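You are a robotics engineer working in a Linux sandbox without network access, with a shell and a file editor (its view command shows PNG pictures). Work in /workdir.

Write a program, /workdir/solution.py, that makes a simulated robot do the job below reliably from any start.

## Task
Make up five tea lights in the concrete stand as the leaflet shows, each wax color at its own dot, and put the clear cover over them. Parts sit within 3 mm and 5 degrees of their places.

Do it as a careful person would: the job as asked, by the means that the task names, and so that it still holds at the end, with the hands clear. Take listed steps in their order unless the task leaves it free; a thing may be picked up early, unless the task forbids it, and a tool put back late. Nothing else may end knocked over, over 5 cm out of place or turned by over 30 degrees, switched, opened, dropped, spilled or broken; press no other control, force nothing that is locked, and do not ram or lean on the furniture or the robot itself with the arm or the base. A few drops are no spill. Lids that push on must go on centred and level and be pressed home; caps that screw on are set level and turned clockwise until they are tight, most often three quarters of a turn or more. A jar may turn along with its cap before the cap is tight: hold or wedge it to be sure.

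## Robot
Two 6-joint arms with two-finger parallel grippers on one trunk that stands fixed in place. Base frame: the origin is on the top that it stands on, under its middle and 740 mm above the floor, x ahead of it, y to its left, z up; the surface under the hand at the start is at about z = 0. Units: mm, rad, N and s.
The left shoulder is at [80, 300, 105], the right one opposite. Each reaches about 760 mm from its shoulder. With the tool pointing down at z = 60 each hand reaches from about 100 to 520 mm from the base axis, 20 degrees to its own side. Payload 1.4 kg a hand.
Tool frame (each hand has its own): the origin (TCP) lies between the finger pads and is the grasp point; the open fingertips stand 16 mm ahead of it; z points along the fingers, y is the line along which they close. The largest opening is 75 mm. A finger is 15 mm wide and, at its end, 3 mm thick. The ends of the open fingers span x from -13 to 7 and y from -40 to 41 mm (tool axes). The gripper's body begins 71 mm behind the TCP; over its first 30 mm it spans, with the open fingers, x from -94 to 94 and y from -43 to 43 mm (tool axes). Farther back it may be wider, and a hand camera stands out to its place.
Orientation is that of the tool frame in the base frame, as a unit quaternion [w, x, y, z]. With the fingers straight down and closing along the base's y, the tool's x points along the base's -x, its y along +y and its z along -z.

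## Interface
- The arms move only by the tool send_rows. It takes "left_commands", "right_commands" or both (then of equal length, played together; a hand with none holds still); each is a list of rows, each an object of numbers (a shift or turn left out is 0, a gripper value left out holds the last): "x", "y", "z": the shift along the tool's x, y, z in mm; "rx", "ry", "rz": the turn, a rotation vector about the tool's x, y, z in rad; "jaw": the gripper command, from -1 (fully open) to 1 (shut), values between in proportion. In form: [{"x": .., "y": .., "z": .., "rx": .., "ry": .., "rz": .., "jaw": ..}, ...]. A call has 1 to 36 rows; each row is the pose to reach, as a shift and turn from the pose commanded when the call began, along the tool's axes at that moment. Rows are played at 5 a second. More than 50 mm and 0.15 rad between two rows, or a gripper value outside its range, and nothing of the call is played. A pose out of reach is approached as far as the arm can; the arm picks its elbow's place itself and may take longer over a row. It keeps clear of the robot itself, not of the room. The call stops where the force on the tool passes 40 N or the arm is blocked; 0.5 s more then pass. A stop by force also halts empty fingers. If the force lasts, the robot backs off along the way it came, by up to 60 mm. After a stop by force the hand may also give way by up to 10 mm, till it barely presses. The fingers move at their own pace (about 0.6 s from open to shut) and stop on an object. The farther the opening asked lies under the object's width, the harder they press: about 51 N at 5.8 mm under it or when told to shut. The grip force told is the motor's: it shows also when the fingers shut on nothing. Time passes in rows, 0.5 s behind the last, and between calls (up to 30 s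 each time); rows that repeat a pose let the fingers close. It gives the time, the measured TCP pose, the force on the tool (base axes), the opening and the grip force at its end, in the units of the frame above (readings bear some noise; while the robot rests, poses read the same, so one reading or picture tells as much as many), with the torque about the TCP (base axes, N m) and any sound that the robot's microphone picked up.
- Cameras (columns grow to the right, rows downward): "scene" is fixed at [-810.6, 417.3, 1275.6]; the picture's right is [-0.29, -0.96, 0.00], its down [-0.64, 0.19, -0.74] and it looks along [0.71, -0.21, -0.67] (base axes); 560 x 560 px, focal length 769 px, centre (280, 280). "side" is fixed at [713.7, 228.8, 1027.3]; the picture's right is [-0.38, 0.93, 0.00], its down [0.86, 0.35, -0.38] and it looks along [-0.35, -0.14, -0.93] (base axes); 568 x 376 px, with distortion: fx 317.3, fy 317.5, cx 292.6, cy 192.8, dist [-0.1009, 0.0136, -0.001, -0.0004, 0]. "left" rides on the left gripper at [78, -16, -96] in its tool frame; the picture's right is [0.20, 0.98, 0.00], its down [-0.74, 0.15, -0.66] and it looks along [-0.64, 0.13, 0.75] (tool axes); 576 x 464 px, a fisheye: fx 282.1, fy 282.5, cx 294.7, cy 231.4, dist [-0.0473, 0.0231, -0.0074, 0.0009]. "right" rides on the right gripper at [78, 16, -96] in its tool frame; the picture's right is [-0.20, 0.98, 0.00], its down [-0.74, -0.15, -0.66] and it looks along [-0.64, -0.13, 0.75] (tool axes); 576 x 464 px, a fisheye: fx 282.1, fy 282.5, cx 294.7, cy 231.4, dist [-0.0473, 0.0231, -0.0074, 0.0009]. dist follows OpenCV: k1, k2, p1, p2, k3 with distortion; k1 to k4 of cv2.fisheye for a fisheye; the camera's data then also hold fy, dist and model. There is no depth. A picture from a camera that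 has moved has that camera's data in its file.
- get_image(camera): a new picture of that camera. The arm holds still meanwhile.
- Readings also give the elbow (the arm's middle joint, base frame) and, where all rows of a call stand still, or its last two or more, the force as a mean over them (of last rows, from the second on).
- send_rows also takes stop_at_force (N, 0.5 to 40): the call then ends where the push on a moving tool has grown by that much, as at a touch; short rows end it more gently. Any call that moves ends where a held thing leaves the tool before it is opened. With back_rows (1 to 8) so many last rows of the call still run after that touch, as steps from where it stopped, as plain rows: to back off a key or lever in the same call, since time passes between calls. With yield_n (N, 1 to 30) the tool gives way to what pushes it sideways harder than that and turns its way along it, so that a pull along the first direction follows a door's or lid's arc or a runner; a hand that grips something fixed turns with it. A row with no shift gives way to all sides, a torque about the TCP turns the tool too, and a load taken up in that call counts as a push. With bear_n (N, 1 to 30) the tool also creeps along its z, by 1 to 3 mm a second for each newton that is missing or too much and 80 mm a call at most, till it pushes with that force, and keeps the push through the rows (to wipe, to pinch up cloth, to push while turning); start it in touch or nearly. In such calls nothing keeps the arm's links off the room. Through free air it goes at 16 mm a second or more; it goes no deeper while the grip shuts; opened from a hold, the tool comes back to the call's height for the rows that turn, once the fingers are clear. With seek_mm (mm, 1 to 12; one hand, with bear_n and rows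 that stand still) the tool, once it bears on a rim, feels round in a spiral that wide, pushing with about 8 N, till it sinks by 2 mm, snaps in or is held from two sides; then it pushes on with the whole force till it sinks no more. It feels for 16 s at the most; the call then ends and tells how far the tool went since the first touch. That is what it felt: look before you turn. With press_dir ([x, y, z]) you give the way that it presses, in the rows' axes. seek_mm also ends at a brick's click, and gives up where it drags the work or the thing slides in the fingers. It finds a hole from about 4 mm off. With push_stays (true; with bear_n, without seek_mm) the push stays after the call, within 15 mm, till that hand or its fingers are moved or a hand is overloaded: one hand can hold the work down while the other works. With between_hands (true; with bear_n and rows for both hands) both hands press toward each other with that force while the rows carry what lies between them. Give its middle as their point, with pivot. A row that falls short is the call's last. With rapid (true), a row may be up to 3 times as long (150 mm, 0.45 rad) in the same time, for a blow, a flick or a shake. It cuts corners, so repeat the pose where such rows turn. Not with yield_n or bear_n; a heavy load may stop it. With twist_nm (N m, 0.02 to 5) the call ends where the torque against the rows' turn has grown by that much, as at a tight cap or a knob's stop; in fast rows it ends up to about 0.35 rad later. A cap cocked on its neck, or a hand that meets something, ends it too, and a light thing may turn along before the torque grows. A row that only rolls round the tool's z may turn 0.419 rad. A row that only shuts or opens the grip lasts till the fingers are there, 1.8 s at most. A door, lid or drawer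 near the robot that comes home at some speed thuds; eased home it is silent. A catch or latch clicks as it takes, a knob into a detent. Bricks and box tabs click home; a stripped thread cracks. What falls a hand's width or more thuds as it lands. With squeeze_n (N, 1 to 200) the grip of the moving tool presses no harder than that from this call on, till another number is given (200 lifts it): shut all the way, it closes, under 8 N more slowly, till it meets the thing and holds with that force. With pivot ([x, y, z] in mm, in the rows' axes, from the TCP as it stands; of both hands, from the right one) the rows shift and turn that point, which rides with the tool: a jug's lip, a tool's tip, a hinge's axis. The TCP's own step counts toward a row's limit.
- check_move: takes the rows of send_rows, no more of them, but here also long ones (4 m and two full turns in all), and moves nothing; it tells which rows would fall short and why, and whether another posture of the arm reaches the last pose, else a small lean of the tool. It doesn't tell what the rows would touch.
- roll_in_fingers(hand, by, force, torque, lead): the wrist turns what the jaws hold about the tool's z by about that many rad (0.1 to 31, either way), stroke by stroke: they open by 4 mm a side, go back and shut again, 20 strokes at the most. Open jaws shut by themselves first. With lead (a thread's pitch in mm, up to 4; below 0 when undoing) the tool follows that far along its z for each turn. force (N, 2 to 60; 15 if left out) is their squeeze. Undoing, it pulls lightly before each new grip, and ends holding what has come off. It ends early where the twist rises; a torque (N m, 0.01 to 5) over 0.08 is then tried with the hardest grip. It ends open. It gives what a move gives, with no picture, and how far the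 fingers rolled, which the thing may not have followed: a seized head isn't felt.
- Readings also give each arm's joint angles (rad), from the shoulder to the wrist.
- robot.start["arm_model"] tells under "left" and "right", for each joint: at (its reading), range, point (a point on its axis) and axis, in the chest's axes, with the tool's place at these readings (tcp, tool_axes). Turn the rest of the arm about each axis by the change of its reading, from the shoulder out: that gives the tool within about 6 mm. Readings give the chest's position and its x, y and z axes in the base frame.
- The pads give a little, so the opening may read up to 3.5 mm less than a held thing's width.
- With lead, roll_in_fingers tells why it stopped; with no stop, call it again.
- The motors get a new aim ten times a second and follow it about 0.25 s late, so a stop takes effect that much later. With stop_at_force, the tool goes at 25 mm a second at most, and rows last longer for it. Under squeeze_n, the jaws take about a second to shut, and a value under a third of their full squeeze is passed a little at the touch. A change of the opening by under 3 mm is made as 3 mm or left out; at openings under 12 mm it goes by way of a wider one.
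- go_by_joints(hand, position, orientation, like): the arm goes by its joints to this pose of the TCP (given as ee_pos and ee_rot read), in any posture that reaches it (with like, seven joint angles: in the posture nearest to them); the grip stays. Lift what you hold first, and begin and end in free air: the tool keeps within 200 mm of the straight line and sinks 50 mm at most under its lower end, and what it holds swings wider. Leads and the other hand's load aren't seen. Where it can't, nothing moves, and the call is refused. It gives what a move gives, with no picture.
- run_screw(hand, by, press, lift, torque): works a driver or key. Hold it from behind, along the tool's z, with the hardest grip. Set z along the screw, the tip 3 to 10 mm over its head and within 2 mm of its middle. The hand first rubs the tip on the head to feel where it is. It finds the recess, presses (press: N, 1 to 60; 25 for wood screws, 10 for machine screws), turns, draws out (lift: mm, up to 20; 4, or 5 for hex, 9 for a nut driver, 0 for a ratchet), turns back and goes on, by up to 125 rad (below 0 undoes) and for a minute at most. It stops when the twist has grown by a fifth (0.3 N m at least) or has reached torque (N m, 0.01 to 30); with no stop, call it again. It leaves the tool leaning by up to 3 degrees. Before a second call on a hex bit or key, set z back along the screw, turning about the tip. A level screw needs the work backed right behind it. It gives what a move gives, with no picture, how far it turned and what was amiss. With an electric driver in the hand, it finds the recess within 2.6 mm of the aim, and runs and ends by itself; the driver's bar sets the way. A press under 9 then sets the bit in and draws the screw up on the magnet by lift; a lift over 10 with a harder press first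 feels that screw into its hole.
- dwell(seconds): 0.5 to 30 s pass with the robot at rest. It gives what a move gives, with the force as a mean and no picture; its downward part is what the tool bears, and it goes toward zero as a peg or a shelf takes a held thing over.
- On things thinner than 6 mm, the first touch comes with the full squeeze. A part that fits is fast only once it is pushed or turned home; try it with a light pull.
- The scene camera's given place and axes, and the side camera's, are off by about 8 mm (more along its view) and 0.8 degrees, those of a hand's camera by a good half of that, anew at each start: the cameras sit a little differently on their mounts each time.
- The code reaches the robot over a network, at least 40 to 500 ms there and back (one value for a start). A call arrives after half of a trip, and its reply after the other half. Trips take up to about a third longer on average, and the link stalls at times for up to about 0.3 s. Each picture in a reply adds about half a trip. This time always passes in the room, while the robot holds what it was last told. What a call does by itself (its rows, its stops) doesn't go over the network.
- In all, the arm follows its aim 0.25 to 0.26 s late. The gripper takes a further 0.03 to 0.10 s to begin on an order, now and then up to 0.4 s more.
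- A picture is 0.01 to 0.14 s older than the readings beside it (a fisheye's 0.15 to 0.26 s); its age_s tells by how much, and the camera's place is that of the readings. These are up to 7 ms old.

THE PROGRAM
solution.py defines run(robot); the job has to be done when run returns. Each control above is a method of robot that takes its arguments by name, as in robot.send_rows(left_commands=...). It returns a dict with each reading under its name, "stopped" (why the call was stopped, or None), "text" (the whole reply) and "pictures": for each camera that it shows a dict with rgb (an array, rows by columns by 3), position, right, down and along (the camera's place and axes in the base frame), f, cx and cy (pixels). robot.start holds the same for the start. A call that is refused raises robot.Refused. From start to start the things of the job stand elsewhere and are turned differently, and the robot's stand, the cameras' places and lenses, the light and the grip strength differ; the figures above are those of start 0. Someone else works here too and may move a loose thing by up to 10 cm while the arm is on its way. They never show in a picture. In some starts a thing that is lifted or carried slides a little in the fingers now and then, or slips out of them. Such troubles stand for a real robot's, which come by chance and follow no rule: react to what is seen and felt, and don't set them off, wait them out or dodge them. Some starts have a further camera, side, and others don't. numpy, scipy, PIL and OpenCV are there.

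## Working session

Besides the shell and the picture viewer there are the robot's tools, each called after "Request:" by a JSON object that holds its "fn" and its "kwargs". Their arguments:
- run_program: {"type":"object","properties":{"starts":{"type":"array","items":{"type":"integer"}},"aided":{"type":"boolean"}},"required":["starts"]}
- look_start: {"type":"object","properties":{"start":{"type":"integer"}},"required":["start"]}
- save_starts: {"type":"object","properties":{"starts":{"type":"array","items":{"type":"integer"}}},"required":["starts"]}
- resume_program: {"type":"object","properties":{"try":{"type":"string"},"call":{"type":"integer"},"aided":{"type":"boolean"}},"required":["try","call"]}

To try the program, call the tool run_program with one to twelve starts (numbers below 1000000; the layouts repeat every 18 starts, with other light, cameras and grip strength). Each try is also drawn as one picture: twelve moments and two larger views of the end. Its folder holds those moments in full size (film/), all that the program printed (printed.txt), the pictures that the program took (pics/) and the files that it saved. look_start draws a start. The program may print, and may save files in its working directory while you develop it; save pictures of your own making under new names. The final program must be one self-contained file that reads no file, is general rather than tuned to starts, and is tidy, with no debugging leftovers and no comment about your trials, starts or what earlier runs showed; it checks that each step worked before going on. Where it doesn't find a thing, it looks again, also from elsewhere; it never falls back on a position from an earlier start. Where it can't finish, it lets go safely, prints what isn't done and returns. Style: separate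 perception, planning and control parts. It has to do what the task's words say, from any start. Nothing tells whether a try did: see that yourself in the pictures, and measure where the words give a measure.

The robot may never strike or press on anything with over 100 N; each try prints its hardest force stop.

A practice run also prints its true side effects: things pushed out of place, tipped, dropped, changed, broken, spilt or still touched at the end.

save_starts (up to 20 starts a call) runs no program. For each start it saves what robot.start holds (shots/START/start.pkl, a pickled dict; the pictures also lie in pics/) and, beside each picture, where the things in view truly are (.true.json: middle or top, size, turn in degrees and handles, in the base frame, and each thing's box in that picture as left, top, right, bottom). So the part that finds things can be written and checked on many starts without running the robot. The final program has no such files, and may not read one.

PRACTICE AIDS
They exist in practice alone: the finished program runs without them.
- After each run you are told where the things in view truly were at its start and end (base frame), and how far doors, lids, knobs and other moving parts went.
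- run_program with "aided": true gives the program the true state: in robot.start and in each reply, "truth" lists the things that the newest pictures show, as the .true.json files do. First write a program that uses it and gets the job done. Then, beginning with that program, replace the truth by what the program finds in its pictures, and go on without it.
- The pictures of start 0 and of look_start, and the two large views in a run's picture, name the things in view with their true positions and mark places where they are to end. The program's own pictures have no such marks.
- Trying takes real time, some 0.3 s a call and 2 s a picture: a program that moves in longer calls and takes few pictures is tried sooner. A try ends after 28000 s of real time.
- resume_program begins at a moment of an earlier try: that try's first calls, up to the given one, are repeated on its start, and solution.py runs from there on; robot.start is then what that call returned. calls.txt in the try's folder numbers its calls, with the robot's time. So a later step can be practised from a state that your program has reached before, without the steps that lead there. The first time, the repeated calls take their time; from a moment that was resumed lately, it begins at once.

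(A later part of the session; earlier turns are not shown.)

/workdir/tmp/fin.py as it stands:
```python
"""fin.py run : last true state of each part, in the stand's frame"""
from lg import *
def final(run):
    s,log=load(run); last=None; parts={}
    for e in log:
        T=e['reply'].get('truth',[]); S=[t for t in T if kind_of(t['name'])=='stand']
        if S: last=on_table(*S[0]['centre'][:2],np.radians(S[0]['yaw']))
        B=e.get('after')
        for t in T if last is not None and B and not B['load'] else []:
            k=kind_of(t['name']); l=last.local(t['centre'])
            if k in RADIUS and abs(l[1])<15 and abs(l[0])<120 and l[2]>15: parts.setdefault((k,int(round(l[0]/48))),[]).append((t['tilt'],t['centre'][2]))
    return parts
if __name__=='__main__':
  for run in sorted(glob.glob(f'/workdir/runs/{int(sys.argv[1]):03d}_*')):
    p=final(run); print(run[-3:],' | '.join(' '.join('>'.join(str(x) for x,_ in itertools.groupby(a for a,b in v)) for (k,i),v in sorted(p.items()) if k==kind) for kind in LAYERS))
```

Request:
{"fn": "run_program", "kwargs": {"starts": [102,103,104,105,106,107,90,91,94,96,97,101], "aided": true}}

```text
start 102: the program ran to its end; ended at 1747 s after 829 calls; force stops 0; side effects: none; picture: runs/021_start102/film.png
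truly, at the start (base frame, mm): concrete tea light stand middle [347.0, 231.0, 9.0], turned -123.0 degrees; tea light cup middle [397.0, 137.0, 11.0], turned -40.0 degrees; tea light cup middle [496.0, 520.0, 11.0], turned -84.0 degrees; tea light cup middle [236.0, 308.0, 11.0], turned -10.0 degrees; tea light cup middle [273.0, 376.0, 11.0], turned 175.0 degrees; tea light cup middle [385.0, 501.0, 11.0], turned 85.0 degrees; tea light wick middle [616.0, 317.0, 16.0], turned 106.0 degrees; tea light wick middle [521.0, 311.0, 16.0], turned -12.0 degrees; tea light wick middle [186.0, 128.0, 16.0], turned 104.0 degrees; tea light wick middle [327.0, 88.0, 16.0], turned -91.0 degrees; tea light wick middle [89.0, 175.0, 16.0], turned 155.0 degrees; pink wax blank middle [229.0, 91.0, 10.0], turned 100.0 degrees; yellow wax blank middle [301.0, -41.0, 10.0], turned 15.0 degrees; green wax blank middle [184.0, 221.0, 10.0], turned -121.0 degrees; blue wax blank middle [136.0, 258.0, 10.0], turned -131.0 degrees; purple wax blank middle [195.0, -41.0, 10.0], turned -30.0 degrees
truly, at the end (base frame, mm): concrete tea light stand middle [347.0, 231.0, 9.0], turned -124.0 degrees; tea light cup middle [294.0, 152.0, 21.0], turned -54.0 degrees; tea light cup middle [401.0, 311.0, 21.0], turned 141.0 degrees; tea light cup middle [321.0, 192.0, 21.0], turned -58.0 degrees; tea light cup middle [347.0, 232.0, 21.0], turned 140.0 degrees; tea light cup middle [374.0, 272.0, 21.0], turned 46.0 degrees; tea light wick middle [346.0, 231.0, 28.0], turned 92.0 degrees; tea light wick middle [321.0, 191.0, 28.0], turned -131.0 degrees; tea light wick middle [430.0, 408.0, 16.0], turned 176.0 degrees; tea light wick middle [294.0, 151.0, 28.0], turned -115.0 degrees;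 tea light wick middle [360.0, 484.0, 16.0], turned -118.0 degrees; pink wax blank middle [229.0, 91.0, 10.0], turned 100.0 degrees; yellow wax blank middle [301.0, -41.0, 10.0], turned 15.0 degrees; green wax blank middle [184.0, 221.0, 10.0], turned -121.0 degrees; blue wax blank middle [136.0, 258.0, 10.0], turned -131.0 degrees; purple wax blank middle [195.0, -41.0, 10.0], turned -30.0 degrees
#86 Setback: the cup isn't seen where it was.
#148 Setback: the cup has slid in the fingers.
#228 Setback: the left arm was stopped on its way (stopped in row 6 (left hand): the held thing left the tool; the commanded pose is now the measured one).
#331 Setback: the left hand met something on its way down.
#336 Setback: the left hand met something on its way down.
#341 Setback: the left hand met something on its way down.
#449 Setback: the left hand met something on its way down.
#454 Setback: the left hand met something on its way down.
#459 Setback: the left hand met something on its way down.
#589 The wick doesn't seem to sit well in its place.
#697 Setback: the left hand met something on its way down.
#702 Setback: the left hand met something on its way down.
#707 Setback: the left hand met something on its way down.
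#809 Setback: the left hand met something on its way down.
#814 Setback: the left hand met something on its way down.
#819 Setback: the left hand met something on its way down.
#829 Not done: 3 x wick isn't in place.
#829 Not done: 5 x wax isn't in place.
#829 Not done: 1 x cover isn't in place.
#829 [829 calls 1603s cpu 162s 293MB vm]

start 103: the program ran to its end; ended at 845 s after 442 calls; force stops 0; side effects: none; picture: runs/021_start103/film.png
truly, at the start (base frame, mm): concrete tea light stand middle [344.0, 200.0, 9.0], turned -90.0 degrees; tea light cup middle [228.0, 282.0, 11.0], turned -145.0 degrees; tea light cup middle [275.0, 212.0, 11.0], turned 97.0 degrees; tea light cup middle [410.0, 652.0, 11.0], turned -153.0 degrees; tea light cup middle [154.0, 464.0, 11.0], turned -88.0 degrees; tea light cup middle [340.0, 461.0, 11.0], turned 39.0 degrees; tea light wick middle [414.0, 326.0, 16.0], turned 157.0 degrees; tea light wick middle [398.0, 487.0, 16.0], turned -6.0 degrees; tea light wick middle [271.0, 91.0, 16.0], turned -4.0 degrees; tea light wick middle [187.0, 154.0, 16.0], turned -81.0 degrees; tea light wick middle [452.0, 190.0, 16.0], turned -150.0 degrees; pink wax blank middle [479.0, -152.0, 10.0], turned -48.0 degrees; yellow wax blank middle [221.0, 50.0, 10.0], turned -40.0 degrees; green wax blank middle [291.0, -257.0, 10.0], turned -120.0 degrees; blue wax blank middle [160.0, 288.0, 10.0], turned -64.0 degrees; purple wax blank middle [325.0, -130.0, 10.0], turned 113.0 degrees
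truly, at the end (base frame, mm): concrete tea light stand middle [344.0, 200.0, 9.0], turned -90.0 degrees; tea light cup middle [343.0, 152.0, 21.0], turned -149.0 degrees; tea light cup middle [344.0, 104.0, 21.0], turned 86.0 degrees; tea light cup middle [343.0, 296.0, 21.0], turned 54.0 degrees; tea light cup middle [344.0, 247.0, 21.0], turned -161.0 degrees; tea light cup middle [343.0, 200.0, 21.0], turned -13.0 degrees; tea light wick middle [343.0, 200.0, 28.0], turned 133.0 degrees; tea light wick middle [343.0, 296.0, 28.0], turned -30.0 degrees; tea light wick middle [343.0, 247.0, 28.0], turned -45.0 degrees; pink wax blank middle [343.0, 296.0, 23.0], turned 68.0 degrees; yellow wax blank middle [343.0, 247.0, 23.0], turned -16.0 degrees; green wax blank middle [343.0, 201.0, 23.0], turned -48.0 degrees; blue wax blank middle [343.0, 151.0, 23.0], turned -148.0 degrees; purple wax blank middle [344.0, 104.0, 23.0], turned -112.0 degrees; clear dust cover middle [344.0, 199.0, 29.0], turned 90.0 degrees
#398 Setback: the cover isn't seen where it was.
#441 felt 51.8
#442 [442 calls 832s cpu 58s 704MB vm]

start 104: the program ran to its end; ended at 895 s after 504 calls; force stops 0; side effects: none; picture: runs/021_start104/film.png
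truly, at the start (base frame, mm): concrete tea light stand middle [370.0, 199.0, 9.0], turned -135.0 degrees; tea light cup middle [319.0, 299.0, 11.0], turned 84.0 degrees; tea light cup middle [571.0, 388.0, 11.0], turned 176.0 degrees; tea light cup middle [608.0, 589.0, 11.0], turned 25.0 degrees; tea light cup middle [467.0, 423.0, 11.0], turned 75.0 degrees; tea light cup middle [636.0, 332.0, 11.0], turned -39.0 degrees; tea light wick middle [152.0, 39.0, 16.0], turned -23.0 degrees; tea light wick middle [703.0, 349.0, 16.0], turned 180.0 degrees; tea light wick middle [615.0, 167.0, 16.0], turned -135.0 degrees; tea light wick middle [181.0, 118.0, 16.0], turned -109.0 degrees; tea light wick middle [227.0, 174.0, 16.0], turned 162.0 degrees; pink wax blank middle [221.0, 5.0, 10.0], turned -180.0 degrees; yellow wax blank middle [425.0, -12.0, 10.0], turned 152.0 degrees; green wax blank middle [269.0, 60.0, 10.0], turned -73.0 degrees; blue wax blank middle [310.0, -141.0, 10.0], turned 28.0 degrees; purple wax blank middle [533.0, 99.0, 10.0], turned 119.0 degrees
truly, at the end (base frame, mm): concrete tea light stand middle [370.0, 199.0, 9.0], turned -135.0 degrees; tea light cup middle [301.0, 132.0, 21.0], turned 32.0 degrees; tea light cup middle [370.0, 199.0, 21.0], turned -95.0 degrees; tea light cup middle [437.0, 267.0, 21.0], turned -13.0 degrees; tea light cup middle [335.0, 165.0, 21.0], turned -1.0 degrees; tea light cup middle [403.0, 233.0, 21.0], turned -56.0 degrees; tea light wick middle [302.0, 131.0, 28.0], turned 137.0 degrees; pink wax blank middle [437.0, 267.0, 23.0], turned -24.0 degrees; yellow wax blank middle [403.0, 233.0, 23.0], turned 21.0 degrees; green wax blank middle [370.0, 199.0, 23.0], turned -109.0 degrees; blue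 wax blank middle [335.0, 166.0, 23.0], turned -105.0 degrees; purple wax blank middle [301.0, 132.0, 23.0], turned 178.0 degrees; clear dust cover middle [370.0, 199.0, 29.0], turned -135.0 degrees
#99 Setback: the cup isn't seen where it was.
#267 The wick doesn't seem to sit well in its place.
#503 felt 50.8
#504 [504 calls 912s cpu 60s 298MB vm]

start 105: the program ran to its end; ended at 836 s after 487 calls; force stops 0; side effects: none; picture: runs/021_start105/film.png
truly, at the start (base frame, mm): concrete tea light stand middle [388.0, 209.0, 9.0], turned -137.0 degrees; tea light cup middle [658.0, 351.0, 11.0], turned -97.0 degrees; tea light cup middle [333.0, 389.0, 11.0], turned -151.0 degrees; tea light cup middle [421.0, 363.0, 11.0], turned -97.0 degrees; tea light cup middle [664.0, 530.0, 11.0], turned 65.0 degrees; tea light cup middle [567.0, 324.0, 11.0], turned -7.0 degrees; tea light wick middle [316.0, 500.0, 16.0], turned 80.0 degrees; tea light wick middle [220.0, 136.0, 16.0], turned 160.0 degrees; tea light wick middle [503.0, 338.0, 16.0], turned -52.0 degrees; tea light wick middle [176.0, -56.0, 16.0], turned -42.0 degrees; tea light wick middle [336.0, -12.0, 16.0], turned 56.0 degrees; pink wax blank middle [240.0, -26.0, 10.0], turned 9.0 degrees; yellow wax blank middle [241.0, 239.0, 10.0], turned 114.0 degrees; green wax blank middle [290.0, 53.0, 10.0], turned -110.0 degrees; blue wax blank middle [294.0, 324.0, 10.0], turned -96.0 degrees; purple wax blank middle [136.0, 156.0, 10.0], turned -10.0 degrees
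truly, at the end (base frame, mm): concrete tea light stand middle [388.0, 209.0, 9.0], turned -137.0 degrees; tea light cup middle [423.0, 241.0, 21.0], turned -111.0 degrees; tea light cup middle [353.0, 176.0, 21.0], turned 137.0 degrees; tea light cup middle [317.0, 143.0, 21.0], turned -157.0 degrees; tea light cup middle [458.0, 274.0, 21.0], turned 65.0 degrees; tea light cup middle [388.0, 209.0, 21.0], turned -130.0 degrees; tea light wick middle [352.0, 176.0, 28.0], turned 161.0 degrees; tea light wick middle [317.0, 144.0, 28.0], turned -65.0 degrees; tea light wick middle [458.0, 274.0, 28.0], turned -8.0 degrees; pink wax blank middle [458.0, 275.0, 23.0], turned 165.0 degrees; yellow wax blank middle [423.0, 241.0, 23.0], turned -153.0 degrees; green wax blank middle [388.0, 209.0, 23.0], turned -146.0 degrees; blue wax blank middle [352.0, 177.0, 23.0], turned 168.0 degrees; purple wax blank middle [317.0, 143.0, 23.0], turned -46.0 degrees; clear dust cover middle [388.0, 208.0, 29.0], turned -137.0 degrees; leaflet middle [505.0, -107.0, 133.0], turned -139.0 degrees
#163 Setback: the cup isn't seen where it was.
#433 Setback: the cover isn't seen where it was.
#444 Setback: the cover isn't seen where it was.
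#486 felt 51.4
#487 [487 calls 861s cpu 58s 335MB vm]

start 106: the program ran to its end; ended at 774 s after 408 calls; force stops 0; side effects: none; picture: runs/021_start106/film.png
truly, at the start (base frame, mm): concrete tea light stand middle [349.0, -17.0, 9.0], turned -94.0 degrees; tea light cup middle [321.0, 322.0, 11.0], turned -106.0 degrees; tea light cup middle [297.0, 159.0, 11.0], turned 172.0 degrees; tea light cup middle [391.0, 314.0, 11.0], turned -146.0 degrees; tea light cup middle [87.0, 108.0, 11.0], turned -19.0 degrees; tea light cup middle [154.0, 43.0, 11.0], turned 89.0 degrees; tea light wick middle [448.0, -126.0, 16.0], turned -113.0 degrees; tea light wick middle [192.0, 330.0, 16.0], turned -115.0 degrees; tea light wick middle [276.0, 73.0, 16.0], turned 60.0 degrees; tea light wick middle [510.0, -107.0, 16.0], turned -141.0 degrees; tea light wick middle [167.0, -68.0, 16.0], turned 145.0 degrees; pink wax blank middle [363.0, -247.0, 10.0], turned -93.0 degrees; yellow wax blank middle [540.0, -257.0, 10.0], turned -31.0 degrees; green wax blank middle [118.0, -34.0, 10.0], turned -1.0 degrees; blue wax blank middle [435.0, -285.0, 10.0], turned 29.0 degrees; purple wax blank middle [288.0, -276.0, 10.0], turned -119.0 degrees
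truly, at the end (base frame, mm): concrete tea light stand middle [349.0, -17.0, 9.0], turned -94.0 degrees; tea light cup middle [356.0, 80.0, 21.0], turned -145.0 degrees; tea light cup middle [342.0, -112.0, 21.0], turned -174.0 degrees; tea light cup middle [352.0, 32.0, 21.0], turned 176.0 degrees; tea light cup middle [349.0, -16.0, 21.0], turned 53.0 degrees; tea light cup middle [345.0, -65.0, 21.0], turned 61.0 degrees; tea light wick middle [356.0, 79.0, 28.0], turned -152.0 degrees; tea light wick middle [352.0, 31.0, 28.0], turned -144.0 degrees; pink wax blank middle [356.0, 80.0, 23.0], turned 63.0 degrees; yellow wax blank middle [352.0, 32.0, 23.0], turned -140.0 degrees; green wax blank middle [349.0, -17.0, 23.0], turned -61.0 degrees; blue wax blank middle [345.0, -65.0, 23.0], turned -49.0 degrees; purple wax blank middle [342.0, -112.0, 23.0], turned -156.0 degrees; clear dust cover middle [349.0, -17.0, 29.0], turned -94.0 degrees
#407 felt 50.0
#408 [408 calls 790s cpu 48s 346MB vm]

start 107: the program ran to its end; ended at 921 s after 462 calls; force stops 0; side effects: none; picture: runs/021_start107/film.png
truly, at the start (base frame, mm): concrete tea light stand middle [367.0, 229.0, 9.0], turned -143.0 degrees; tea light cup middle [351.0, 375.0, 11.0], turned -55.0 degrees; tea light cup middle [507.0, 495.0, 11.0], turned -55.0 degrees; tea light cup middle [678.0, 225.0, 11.0], turned 153.0 degrees; tea light cup middle [665.0, 517.0, 11.0], turned -26.0 degrees; tea light cup middle [652.0, 422.0, 11.0], turned 5.0 degrees; tea light wick middle [170.0, 78.0, 16.0], turned -146.0 degrees; tea light wick middle [545.0, 358.0, 16.0], turned -28.0 degrees; tea light wick middle [215.0, 220.0, 16.0], turned 167.0 degrees;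 tea light wick middle [13.0, 153.0, 16.0], turned -139.0 degrees; pink wax blank middle [159.0, 14.0, 10.0], turned 87.0 degrees; yellow wax blank middle [336.0, 58.0, 10.0], turned 120.0 degrees; green wax blank middle [174.0, 149.0, 10.0], turned -177.0 degrees; blue wax blank middle [204.0, 286.0, 10.0], turned -31.0 degrees; purple wax blank middle [220.0, -41.0, 10.0], turned 26.0 degrees; clear dust cover middle [484.0, 179.0, 21.0], turned -135.0 degrees
truly, at the end (base frame, mm): concrete tea light stand middle [367.0, 229.0, 9.0], turned -143.0 degrees; tea light cup middle [290.0, 172.0, 21.0], turned -129.0 degrees; tea light cup middle [329.0, 200.0, 21.0], turned 139.0 degrees; tea light cup middle [368.0, 229.0, 21.0], turned 111.0 degrees; tea light cup middle [444.0, 287.0, 21.0], turned -67.0 degrees; tea light cup middle [406.0, 258.0, 21.0], turned -29.0 degrees; tea light wick middle [367.0, 229.0, 28.0], turned -87.0 degrees; tea light wick middle [328.0, 201.0, 28.0], turned 33.0 degrees; tea light wick middle [291.0, 172.0, 28.0], turned 119.0 degrees; tea light wick middle [406.0, 258.0, 28.0], turned 5.0 degrees; tea light wick middle [44.0, -62.0, 16.0], turned 168.0 degrees; pink wax blank middle [159.0, 14.0, 10.0], turned 87.0 degrees; yellow wax blank middle [336.0, 58.0, 10.0], turned 120.0 degrees; green wax blank middle [174.0, 149.0, 10.0], turned -177.0 degrees; blue wax blank middle [204.0, 286.0, 10.0], turned -31.0 degrees; purple wax blank middle [220.0, -41.0, 10.0], turned 26.0 degrees
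#48 Setback: the cup isn't seen where it was.
#143 Setback: the cup has slid in the fingers.
#326 Setback: the wick isn't seen where it was.
#338 Setback: the wick isn't seen where it was.
#351 Setback: the wick isn't seen where it was.
#363 Setback: the wick isn't seen where it was.
#373 Setback: the right arm was stopped on its way (it fell short).
#376 Setback: the wick isn't seen where it was.
#389 Setback: the wick isn't seen where it was.
#402 Setback: the wick isn't seen where it was.
#414 Setback: the wick isn't seen where it was.
#427 Setback: the wick isn't seen where it was.
#439 Setback: the wick isn't seen where it was.
#451 Setback: the wick isn't seen where it was.
#461 Setback: the right arm was stopped on its way (it fell short).
#462 Not done: 1 x wick isn't in place.
#462 Not done: 5 x wax isn't in place.
#462 Not done: 1 x cover isn't in place.
#462 [462 calls 912s cpu 92s 312MB vm]

start 90: the program ran to its end; ended at 1647 s after 881 calls; force stops 0; side effects: none; picture: runs/021_start90/film.png
truly, at the start (base frame, mm): concrete tea light stand middle [416.0, -29.0, 9.0], turned -176.0 degrees; tea light cup middle [484.0, 194.0, 11.0], turned 19.0 degrees; tea light cup middle [533.0, 105.0, 11.0], turned 51.0 degrees; tea light cup middle [781.0, -65.0, 11.0], turned 97.0 degrees; tea light cup middle [633.0, 84.0, 11.0], turned 179.0 degrees; tea light cup middle [679.0, -112.0, 11.0], turned 9.0 degrees; tea light wick middle [657.0, -168.0, 16.0], turned 82.0 degrees; tea light wick middle [561.0, 50.0, 16.0], turned -109.0 degrees; tea light wick middle [446.0, -216.0, 16.0], turned 177.0 degrees; tea light wick middle [297.0, 192.0, 16.0], turned -134.0 degrees; tea light wick middle [252.0, 81.0, 16.0],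 turned 179.0 degrees; pink wax blank middle [393.0, 169.0, 10.0], turned 161.0 degrees; yellow wax blank middle [18.0, -115.0, 10.0], turned -44.0 degrees; green wax blank middle [349.0, 57.0, 10.0], turned -177.0 degrees; blue wax blank middle [437.0, 92.0, 10.0], turned 167.0 degrees; purple wax blank middle [183.0, 36.0, 10.0], turned 155.0 degrees
truly, at the end (base frame, mm): concrete tea light stand middle [411.0, -23.0, 9.0], turned -173.0 degrees; tea light cup middle [363.0, -28.0, 21.0], turned -150.0 degrees; tea light cup middle [315.0, -34.0, 21.0], turned 171.0 degrees; tea light cup middle [507.0, -11.0, 21.0], turned 79.0 degrees; tea light cup middle [459.0, -17.0, 21.0], turned -132.0 degrees; tea light cup middle [411.0, -22.0, 21.0], turned 172.0 degrees; tea light wick middle [507.0, -12.0, 28.0], turned 68.0 degrees; tea light wick middle [363.0, -28.0, 28.0], turned -135.0 degrees; tea light wick middle [315.0, -34.0, 28.0], turned 97.0 degrees; pink wax blank middle [507.0, -11.0, 23.0], turned 139.0 degrees; yellow wax blank middle [459.0, -17.0, 23.0], turned -4.0 degrees; green wax blank middle [411.0, -22.0, 23.0], turned -81.0 degrees; blue wax blank middle [363.0, -28.0, 23.0], turned 25.0 degrees; purple wax blank middle [315.0, -34.0, 23.0], turned 94.0 degrees; clear dust cover middle [410.0, -23.0, 29.0], turned -173.0 degrees; leaflet middle [335.0, -360.0, 133.0], turned -178.0 degrees
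#80 Setback: the cup isn't seen where it was.
#291 The wick doesn't seem to sit well in its place.
#412 Setback: the right arm was stopped on its way (it fell short).
#414 Setback: the right arm was stopped on its way (it fell short).
#418 Setback: the stand isn't seen where it was.
#446 The wick doesn't seem to sit well in its place.
#475 Setback: the left arm was stopped on its way (it fell short).
#479 Setback: the left arm was stopped on its way (it fell short).
#481 Setback: the left arm was stopped on its way (it fell short).
#485 Setback: the left arm was stopped on its way (it fell short).
#566 Setback: the left arm was stopped on its way (stopped in row 8 (left hand): the held thing left the tool; the commanded pose is now the measured one).
#614 Setback: the wax has slid in the fingers.
#639 The wax doesn't seem to sit well in its place.
#720 Setback: the left hand met something on its way down.
#735 Setback: the left hand met something on its way down.
#750 Setback: the left arm was stopped on its way (it fell short).
#783 Setback: the left hand met something on its way down.
#798 Setback: the left hand met something on its way down.
#813 Setback: the left hand met something on its way down.
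#816 Setback: the left arm was stopped on its way (it fell short).
#880 felt 51.2
#881 [881 calls 1792s cpu 98s 429MB vm]

start 91: the program ran to its end; ended at 1172 s after 603 calls; force stops 0; side effects: none; picture: runs/021_start91/film.png
truly, at the start (base frame, mm): concrete tea light stand middle [311.0, -53.0, 9.0], turned 180.0 degrees; tea light cup middle [647.0, -128.0, 11.0], turned 113.0 degrees; tea light cup middle [639.0, 158.0, 11.0], turned 10.0 degrees; tea light cup middle [752.0, -117.0, 11.0], turned 171.0 degrees; tea light cup middle [513.0, -6.0, 11.0], turned 101.0 degrees; tea light cup middle [417.0, 51.0, 11.0], turned -103.0 degrees; tea light wick middle [565.0, 48.0, 16.0], turned 77.0 degrees; tea light wick middle [325.0, 225.0, 16.0], turned 53.0 degrees; tea light wick middle [616.0, 34.0, 16.0], turned -117.0 degrees; tea light wick middle [222.0, 107.0, 16.0], turned -125.0 degrees; tea light wick middle [268.0, -216.0, 16.0], turned 169.0 degrees; pink wax blank middle [232.0, 194.0, 10.0], turned -55.0 degrees; yellow wax blank middle [230.0, 55.0, 10.0], turned -147.0 degrees; green wax blank middle [135.0, -105.0, 10.0], turned -70.0 degrees; blue wax blank middle [329.0, 127.0, 10.0], turned 133.0 degrees; purple wax blank middle [105.0, 61.0, 10.0], turned -63.0 degrees
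truly, at the end (base frame, mm): concrete tea light stand middle [281.0, -68.0, 9.0], turned 175.0 degrees; tea light cup middle [280.0, -68.0, 21.0], turned 159.0 degrees; tea light cup middle [328.0, -73.0, 21.0], turned -25.0 degrees; tea light cup middle [377.0, -77.0, 21.0], turned -88.0 degrees; tea light cup middle [233.0, -64.0, 21.0], turned -86.0 degrees; tea light cup middle [185.0, -60.0, 21.0], turned 65.0 degrees; tea light wick middle [281.0, -68.0, 28.0], turned 94.0 degrees; tea light wick middle [328.0, -73.0, 28.0], turned 120.0 degrees; tea light wick middle [376.0, -78.0, 28.0], turned -131.0 degrees; tea light wick middle [233.0, -64.0, 28.0], turned 146.0 degrees; tea light wick middle [185.0, -60.0, 28.0], turned -100.0 degrees; pink wax blank middle [376.0, -78.0, 23.0], turned 40.0 degrees; yellow wax blank middle [328.0, -73.0, 23.0], turned 105.0 degrees; green wax blank middle [280.0, -68.0, 23.0], turned -166.0 degrees; blue wax blank middle [234.0, -65.0, 23.0], turned 24.0 degrees; purple wax blank middle [185.0, -60.0, 23.0], turned -135.0 degrees
#164 Setback: the cup has slid in the fingers.
#290 Setback: the wick has slid in the fingers.
#311 The wick doesn't seem to sit well in its place.
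#403 Setback: the stand isn't seen where it was.
#424 Setback: the right hand met something on its way down.
#453 The wick doesn't seem to sit well in its place.
#460 Setback: the fingers didn't close on the wick.
#602 felt 50.1
#603 Not confirmed: the wick at place 4 of the stand.
#603 [603 calls 1235s cpu 74s 596MB vm]

start 94: the program ran to its end; ended at 1042 s after 516 calls; force stops 0; side effects: none; picture: runs/021_start94/film.png
truly, at the start (base frame, mm): concrete tea light stand middle [399.0, 169.0, 9.0], turned -136.0 degrees; tea light cup middle [298.0, 224.0, 11.0], turned 110.0 degrees; tea light cup middle [558.0, 317.0, 11.0], turned -143.0 degrees; tea light cup middle [648.0, 525.0, 11.0], turned 84.0 degrees; tea light cup middle [754.0, 239.0, 11.0], turned -99.0 degrees; tea light cup middle [660.0, 225.0, 11.0], turned 66.0 degrees; tea light wick middle [246.0, 161.0, 16.0], turned -52.0 degrees; tea light wick middle [620.0, 268.0, 16.0], turned -74.0 degrees; tea light wick middle [248.0, -120.0, 16.0], turned 127.0 degrees; tea light wick middle [254.0, 292.0, 16.0], turned -17.0 degrees; tea light wick middle [212.0, -69.0, 16.0], turned 165.0 degrees; pink wax blank middle [478.0, 36.0, 10.0], turned 5.0 degrees; yellow wax blank middle [258.0, -181.0, 10.0], turned -56.0 degrees; green wax blank middle [175.0, 70.0, 10.0], turned 122.0 degrees; blue wax blank middle [367.0, 324.0, 10.0], turned 65.0 degrees; purple wax blank middle [261.0, -31.0, 10.0], turned -19.0 degrees
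truly, at the end (base frame, mm): concrete tea light stand middle [399.0, 168.0, 9.0], turned -136.0 degrees; tea light cup middle [329.0, 102.0, 21.0], turned 74.0 degrees; tea light cup middle [364.0, 135.0, 21.0], turned 73.0 degrees; tea light cup middle [467.0, 235.0, 21.0], turned -11.0 degrees; tea light cup middle [433.0, 202.0, 21.0], turned 162.0 degrees; tea light cup middle [398.0, 168.0, 21.0], turned 65.0 degrees; tea light wick middle [330.0, 101.0, 28.0], turned -89.0 degrees; pink wax blank middle [467.0, 235.0, 23.0], turned -127.0 degrees; yellow wax blank middle [433.0, 201.0, 23.0], turned -20.0 degrees; green wax blank middle [398.0, 168.0, 23.0], turned 98.0 degrees; blue wax blank middle [365.0, 135.0, 23.0], turned -31.0 degrees; purple wax blank middle [330.0, 101.0, 23.0], turned -67.0 degrees; clear dust cover middle [399.0, 168.0, 29.0], turned -136.0 degrees
#288 The wick doesn't seem to sit well in its place.
#515 felt 50.5
#516 [516 calls 1052s cpu 64s 472MB vm]

start 96: the program ran to its end; ended at 1184 s after 572 calls; force stops 0; side effects: none; picture: runs/021_start96/film.png
truly, at the start (base frame, mm): concrete tea light stand middle [410.0, -30.0, 9.0], turned 173.0 degrees; tea light cup middle [741.0, -58.0, 11.0], turned -179.0 degrees; tea light cup middle [633.0, 130.0, 11.0], turned 65.0 degrees; tea light cup middle [690.0, -187.0, 11.0], turned -142.0 degrees; tea light cup middle [476.0, 129.0, 11.0], turned -100.0 degrees; tea light cup middle [554.0, 120.0, 11.0], turned 160.0 degrees; tea light wick middle [380.0, 154.0, 16.0], turned -35.0 degrees; tea light wick middle [524.0, -113.0, 16.0], turned -154.0 degrees; tea light wick middle [261.0, -177.0, 16.0], turned -126.0 degrees; tea light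 wick middle [167.0, -46.0, 16.0], turned 47.0 degrees; tea light wick middle [271.0, -132.0, 16.0], turned 95.0 degrees; pink wax blank middle [239.0, -7.0, 10.0], turned -64.0 degrees; yellow wax blank middle [200.0, -147.0, 10.0], turned 173.0 degrees; green wax blank middle [112.0, -68.0, 10.0], turned -132.0 degrees; blue wax blank middle [299.0, 111.0, 10.0], turned -158.0 degrees; purple wax blank middle [372.0, 75.0, 10.0], turned -33.0 degrees
truly, at the end (base frame, mm): concrete tea light stand middle [410.0, -30.0, 9.0], turned 173.0 degrees; tea light cup middle [314.0, -19.0, 21.0], turned -136.0 degrees; tea light cup middle [409.0, -30.0, 21.0], turned -52.0 degrees; tea light cup middle [362.0, -24.0, 21.0], turned -101.0 degrees; tea light cup middle [505.0, -41.0, 21.0], turned -75.0 degrees; tea light cup middle [457.0, -36.0, 21.0], turned 138.0 degrees; tea light wick middle [505.0, -41.0, 28.0], turned -60.0 degrees; tea light wick middle [408.0, -30.0, 28.0], turned 28.0 degrees; tea light wick middle [458.0, -36.0, 28.0], turned 112.0 degrees; tea light wick middle [361.0, -24.0, 28.0], turned 95.0 degrees; tea light wick middle [315.0, -19.0, 28.0], turned 106.0 degrees; pink wax blank middle [506.0, -41.0, 23.0], turned -76.0 degrees; yellow wax blank middle [457.0, -36.0, 23.0], turned 40.0 degrees; green wax blank middle [409.0, -31.0, 23.0], turned -60.0 degrees; blue wax blank middle [361.0, -24.0, 23.0], turned 106.0 degrees; purple wax blank middle [314.0, -19.0, 23.0], turned -141.0 degrees
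#242 The wick doesn't seem to sit well in its place.
#286 The wick doesn't seem to sit well in its place.
#332 The wick doesn't seem to sit well in its place.
#571 felt 51.1
#572 Not confirmed: the wick at place 0 of the stand.
#572 [572 calls 1149s cpu 70s 390MB vm]

start 97: the program ran to its end; ended at 1006 s after 533 calls; force stops 0; side effects: none; picture: runs/021_start97/film.png
truly, at the start (base frame, mm): concrete tea light stand middle [399.0, 181.0, 9.0], turned -138.0 degrees; tea light cup middle [452.0, 4.0, 11.0], turned -24.0 degrees; tea light cup middle [313.0, 377.0, 11.0], turned 85.0 degrees; tea light cup middle [752.0, 222.0, 11.0], turned 68.0 degrees; tea light cup middle [403.0, 302.0, 11.0], turned 87.0 degrees; tea light cup middle [552.0, 386.0, 11.0], turned -103.0 degrees; tea light wick middle [251.0, 270.0, 16.0], turned 157.0 degrees; tea light wick middle [224.0, 81.0, 16.0], turned 144.0 degrees; tea light wick middle [532.0, 106.0, 16.0], turned -134.0 degrees; tea light wick middle [335.0, -49.0, 16.0], turned 101.0 degrees; tea light wick middle [337.0, 277.0, 16.0], turned -173.0 degrees; pink wax blank middle [320.0, -101.0, 10.0], turned 53.0 degrees; yellow wax blank middle [229.0, -212.0, 10.0], turned 98.0 degrees; green wax blank middle [234.0, -30.0, 10.0], turned 109.0 degrees; blue wax blank middle [120.0, 154.0, 10.0], turned 25.0 degrees; purple wax blank middle [167.0, 46.0, 10.0], turned 17.0 degrees
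truly, at the end (base frame, mm): concrete tea light stand middle [399.0, 181.0, 9.0], turned -138.0 degrees; tea light cup middle [363.0, 149.0, 21.0], turned -132.0 degrees; tea light cup middle [399.0, 181.0, 21.0], turned 44.0 degrees; tea light cup middle [471.0, 245.0, 21.0], turned -34.0 degrees; tea light cup middle [328.0, 117.0, 21.0], turned 15.0 degrees; tea light cup middle [435.0, 213.0, 21.0], turned 176.0 degrees; tea light wick middle [327.0, 117.0, 28.0], turned 101.0 degrees; pink wax blank middle [471.0, 245.0, 23.0], turned 89.0 degrees; yellow wax blank middle [435.0, 213.0, 23.0], turned -47.0 degrees; green wax blank middle [400.0, 181.0, 23.0], turned -119.0 degrees; blue wax blank middle [363.0, 149.0, 23.0], turned -11.0 degrees; purple wax blank middle [328.0, 118.0, 23.0], turned -7.0 degrees; clear dust cover middle [399.0, 180.0, 29.0], turned -138.0 degrees; leaflet middle [593.0, -71.0, 133.0], turned -137.0 degrees
#189 Setback: the cup has slid in the fingers.
#246 The wick doesn't seem to sit well in its place.
#441 Setback: the wax isn't seen where it was.
#532 felt 50.8
#533 [533 calls 1034s cpu 65s 592MB vm]

start 101: the program ran to its end; ended at 1195 s after 609 calls; force stops 0; side effects: none; picture: runs/021_start101/film.png
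truly, at the start (base frame, mm): concrete tea light stand middle [397.0, -58.0, 9.0], turned -179.0 degrees; tea light cup middle [338.0, 21.0, 11.0], turned 87.0 degrees; tea light cup middle [447.0, 76.0, 11.0], turned -70.0 degrees; tea light cup middle [759.0, 96.0, 11.0], turned -120.0 degrees; tea light cup middle [766.0, -20.0, 11.0], turned -137.0 degrees; tea light cup middle [613.0, -63.0, 11.0], turned 24.0 degrees; tea light wick middle [693.0, -103.0, 16.0], turned 142.0 degrees; tea light wick middle [271.0, 57.0, 16.0], turned -169.0 degrees; tea light wick middle [675.0, 51.0, 16.0], turned 22.0 degrees; pink wax blank middle [182.0, -7.0, 10.0], turned 27.0 degrees; yellow wax blank middle [265.0, 188.0, 10.0], turned -31.0 degrees; green wax blank middle [158.0, -72.0, 10.0], turned -18.0 degrees; blue wax blank middle [594.0, 56.0, 10.0], turned 98.0 degrees; purple wax blank middle [76.0, -70.0, 10.0], turned 62.0 degrees; clear dust cover middle [400.0, -145.0, 21.0], turned 178.0 degrees; leaflet middle [427.0, -352.0, 133.0], turned 178.0 degrees
truly, at the end (base frame, mm): concrete tea light stand middle [396.0, -57.0, 9.0], turned -179.0 degrees; tea light cup middle [492.0, -55.0, 21.0], turned 18.0 degrees; tea light cup middle [444.0, -56.0, 21.0], turned -8.0 degrees; tea light cup middle [348.0, -58.0, 21.0], turned -151.0 degrees; tea light cup middle [396.0, -57.0, 21.0], turned 95.0 degrees; tea light cup middle [300.0, -59.0, 21.0], turned -63.0 degrees; tea light wick middle [693.0, -103.0, 16.0], turned 142.0 degrees; tea light wick middle [348.0, -58.0, 28.0], turned 88.0 degrees; pink wax blank middle [182.0, -7.0, 10.0], turned 27.0 degrees; yellow wax blank middle [265.0, 188.0, 10.0], turned -31.0 degrees; green wax blank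 middle [158.0, -72.0, 10.0], turned -18.0 degrees; blue wax blank middle [594.0, 56.0, 10.0], turned 98.0 degrees; purple wax blank middle [76.0, -70.0, 10.0], turned 62.0 degrees; clear dust cover middle [400.0, -145.0, 21.0], turned 178.0 degrees; leaflet middle [427.0, -352.0, 133.0], turned 178.0 degrees
#152 The cup doesn't seem to sit well in its place.
#352 Setback: the wick isn't seen where it was.
#367 Setback: the wick isn't seen where it was.
#389 Setback: the wick isn't seen where it was.
#406 Setback: the wick isn't seen where it was.
#420 Setback: the wick isn't seen where it was.
#463 Setback: the wick isn't seen where it was.
#480 Setback: the wick isn't seen where it was.
#516 Setback: the wick isn't seen where it was.
#533 Setback: the wick isn't seen where it was.
#550 Setback: the wick isn't seen where it was.
#565 Setback: the wick isn't seen where it was.
#584 Setback: the wick isn't seen where it was.
#606 Setback: the wick isn't seen where it was.
#609 Not done: 1 x wick isn't in place.
#609 Not done: 5 x wax isn't in place.
#609 Not done: 1 x cover isn't in place.
#609 [609 calls 1120s cpu 94s 297MB vm]
```

```bash
cd /workdir
ls runs | grep 021 | tr '\n' ' '; python3 tmp/fin.py 21; python3 lg.py 21_102 215 250 | cut -c1-170; python3 lg.py 21_102 322 345 | cut -c1-150
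```

```text
021_start101 021_start102 021_start103 021_start104 021_start105 021_start106 021_start107 021_start90 021_start91 021_start94 021_start96 021_start97 101 0 0 13>0 0 0 | 0 0 0 0 | 
102 0 0 0 0 0 | 0>8>11>8>11>8>11>8>11>8>11>8>11>8>11>8>11>8>11>8>11>8>11>8>11>8>11>8>11>8>11>3>0 0 0 | 
103 0 0 0 0 0 | 0 0 0 0 0 | 0 0 0 0 0
104 0 0 10>0 0 0 | 0 0 0 0 0 | 0 0 0 0 0
105 0 0 0 0 0 | 0 0 0 0 0 | 0 0 0 0 0
106 0 0 0 0 0 | 0 0 0 0 0 | 0 0 0 0 0
107 0 0 0 0 0 | 0 0 0 0 | 
t90 0>20>21>18>0 0 0 0 0 | 0>10>21>36>10>0 0 0 0 5>0 | 29>28>0 0 0 0 0
t91 0>22>21>19>0 0 0 0 0 | 14>13>0 0 0 0 0 | 0 0 0 0 0
t94 0 0 0 0 0 | 0 0 6>0 0 0 | 0 0 0 0 0
t96 0 0 0 0 0 | 0 0 0 0 0 | 0 0 0 0 0
t97 0 0 0 0 0 | 0 0 0 0 0 | 0 0 0 0 0
215    PIC persist/pick/approach/sight
216 l persist/pick/approach/line_up/glide/push 13 [-0.6 -0.5 14. ] tcp [174.8 125.4  51.8] p3 op 20.3 g 0.1 F [0.1, 0.9, 0.5] 
217    PIC persist/pick/approach/line_up/sight
218 l persist/pick/approach/line_up/glide/push 13 [-0.6  0.1 12. ] tcp [175.6 124.5  40.3] p3 op 20.3 g 0.1 F [-0.6, 0.0, 0.1] 
219    PIC persist/pick/approach/line_up/sight
220 l persist/pick/grasp/grip 6 [0. 0. 0.] tcp [175.7 124.2  39.9] p3 op 1.6 g 7.0 F [-0.4, -0.7, 1.0] 
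221    PIC persist/pick/sight
222 l persist/pick/take_up/withdraw 8 [  1.8   1.2 -53.3] tcp [175.8 123.5  91.7] p3 op 1.6 g 8.6 F [-1.0, 1.6, -1.1] 
223    PIC persist/pick/take_up
224 l persist/put_in/go 11 [-11.4 191.6  13.6] tcp [335.8 225.8  83.1] p2 op 1.6 g 8.4 F [-2.3, 0.7, -0.5] 
225    PIC persist/put_in/sight
226 l persist/put_in/line_up/glide/push 13 [-1.1 -0.8 18.3] tcp [338.2 226.1  63.9] p3 op 1.6 g 8.8 F [-0.7, -0.2, 0.7] 
227    PIC persist/put_in/line_up/sight
228 l persist/put_in/line_up/glide/push 13 [0.6 0.3 0.1] tcp [336.8 225.7  64.7] p3 op 0.0 g 0.1 F [-0.4, -0.6, 0.3] stopped in row 6 (left hand): the held thing left the
229 l persist/recover/grip 2 [0. 0. 0.] tcp [336.8 225.7  64.7] p3 op 0.0 g 0.0 F [0.4, -0.7, 1.0] 
230 l persist/recover/withdraw 4 [ 0.1 -0.4 -4.3] tcp [335.7 226.   67.2] p4 op 0.0 g 0.2 F [-0.8, -0.4, -1.0] 
231 l persist/find/survey/go 10 [ 67.4 -87.7 -45.2] tcp [246.2 164.  115. ] p7 op 74.9 g 0.0 F [1.4, -1.5, 0.8] 
232    PIC persist/find/survey
233 l persist/find/survey/go 18 [-39.8 111.1 -17.8] tcp [367.6 160.7 124.3] p5 op 74.9 g 0.0 F [-0.9, 0.6, -0.2] 
234    PIC persist/find/survey
235 l persist/find/survey/hand/park/go 22 [-49.6 346.3 -76.8] tcp [185.5 457.4 169.8] p7 op 74.9 g 0.1 F [1.0, 1.3, 1.0] 
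236 r persist/find/survey/go 22 [-90.9 430.6  51.2] tcp [321.  148.6 140.4] p29 op 74.9 g 0.1 F [-1.5, -3.7, -2.2] 
237    PIC persist/find/survey
238 r persist/find/survey/go 7 [  9.7 111.5  -3.6] tcp [219.5 193.6 136.7] p28 op 74.9 g 0.1 F [-0.4, -1.0, 0.1] 
239    PIC persist/find/survey
240 r persist/find/survey/hand/park/go 27 [ 364.1 -186.9 -263.3] tcp [ 259.4 -278.9  167.8] p7 op 74.9 g 0.1 F [1.3, 0.7, 0.4] 
241 l persist/find/survey/go 22 [  92.3 -346.5   15.7] tcp [370.1 162.2 126.6] p6 op 74.9 g 0.0 F [-2.8, 2.1, -2.0] 
242    PIC persist/find/survey
243 l persist/find/survey/go 7 [ 48.6 100.4  -2.6] tcp [272.1 205.  114.9] p7 op 74.9 g 0.1 F [1.2, -1.4, 0.4] 
244    PIC persist/find/survey
245 l persist/find/survey/go 23 [-43.9  19.3   0.1] tcp [285.3 252.3 113.9] p7 op 74.9 g 0.1 F [-0.8, 0.0, -1.2] 
246    PIC persist/find/survey
247 l persist/find/survey/go 9 [ 2.7 -1.1  0.7] tcp [285.1 251.8 115.6] p7 op 74.9 g 0.0 F [-0.4, 0.4, 0.9] 
248    PIC persist/find/survey
249 l persist/find/survey/go 7 [ 2.1 -0.4  0.5] tcp [284.2 250.9 115.4] p7 op 74.9 g 0.2 F [-1.3, 0.4, 0.1] 
250    PIC persist/find/survey
322    PIC persist/pick/approach/line_up/sight
323 l persist/pick/approach/line_up/glide/push 13 [ 0.1 -0.3 12.8] tcp [ 79.5 173.6  40. ] p3 op 21.1 g 0.0 F [0.6, 0.3, 1.3] 
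324    PIC persist/pick/approach/line_up/sight
325 l persist/pick/grasp/grip 6 [0. 0. 0.] tcp [ 78.9 173.7  39.7] p3 op 1.2 g 30.0 F [-0.1, 0.7, 0.5] 
326    PIC persist/pick/sight
327 l persist/pick/take_up/withdraw 8 [  2.5   1.2 -53.1] tcp [ 79.3 174.8  90.2] p3 op 1.2 g 30.4 F [-0.4, 1.0, -0.8] 
328    PIC persist/pick/take_up
329 l persist/put_in/go 15 [-107.4  238.3    9.1] tcp [333.5 226.2  82.3] p3 op 1.2 g 29.9 F [-5.9, 0.5, -1.6] 
330    PIC persist/put_in/sight
331 l persist/put_in/line_up/glide/push 13 [-0.9  0.3 18. ] tcp [333.8 226.6  74.2] p3 op 1.2 g 29.5 F [2.0, -1.0, 6.7] 
332 l persist/recover/grip 2 [0. 0. 0.] tcp [333.7 226.6  74.2] p3 op 1.2 g 29.6 F [1.2, -0.8, 7.0] 
333 l persist/recover/withdraw 5 [  3.9   0.6 -28.9] tcp [332.7 226.6  90.4] p3 op 1.2 g 29.7 F [-0.1, -0.6, -0.2] 
334 l persist/put_in/go 4 [-3.  -0.5 10.9] tcp [335.1 226.1  84.3] p3 op 1.2 g 30.0 F [-0.2, -0.3, 1.3] 
335    PIC persist/put_in/sight
336 l persist/put_in/line_up/glide/push 13 [-0.6 -0.5 18.1] tcp [334.  226.5  74.3] p3 op 1.2 g 29.9 F [-0.3, 0.2, 6.3] 
337 l persist/recover/grip 2 [0. 0. 0.] tcp [334.  226.5  74.3] p3 op 1.2 g 29.6 F [0.4, 0.0, 5.4] 
338 l persist/recover/withdraw 5 [  3.5   0.6 -28.9] tcp [333.4 226.7  89.7] p3 op 1.2 g 29.7 F [0.1, -0.1, -0.3] 
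339 l persist/put_in/go 4 [-2.7 -0.3 10.9] tcp [336.  226.3  83.7] p3 op 1.2 g 30.2 F [-0.7, 0.2, 1.4] 
340    PIC persist/put_in/sight
341 l persist/put_in/line_up/glide/push 13 [-0.8 -0.5 18. ] tcp [334.  226.8  74.3] p3 op 1.2 g 29.8 F [-0.8, -0.6, 6.2] 
342 l persist/recover/grip 2 [0. 0. 0.] tcp [334.  226.8  74.3] p3 op 1.2 g 29.8 F [-0.7, -0.8, 6.2] 
343 l persist/recover/withdraw 5 [  3.6   1.  -28.9] tcp [333.3 226.9  89.3] p3 op 1.2 g 29.8 F [1.3, 0.2, -0.8] 
344 l persist/set_down/put_down/go 11 [  6.  199.8   4.8] tcp [348.7 421.8  89. ] p3 op 1.2 g 29.7 F [-1.7, -2.5, -0.8] 
345    PIC persist/set_down/put_down
```

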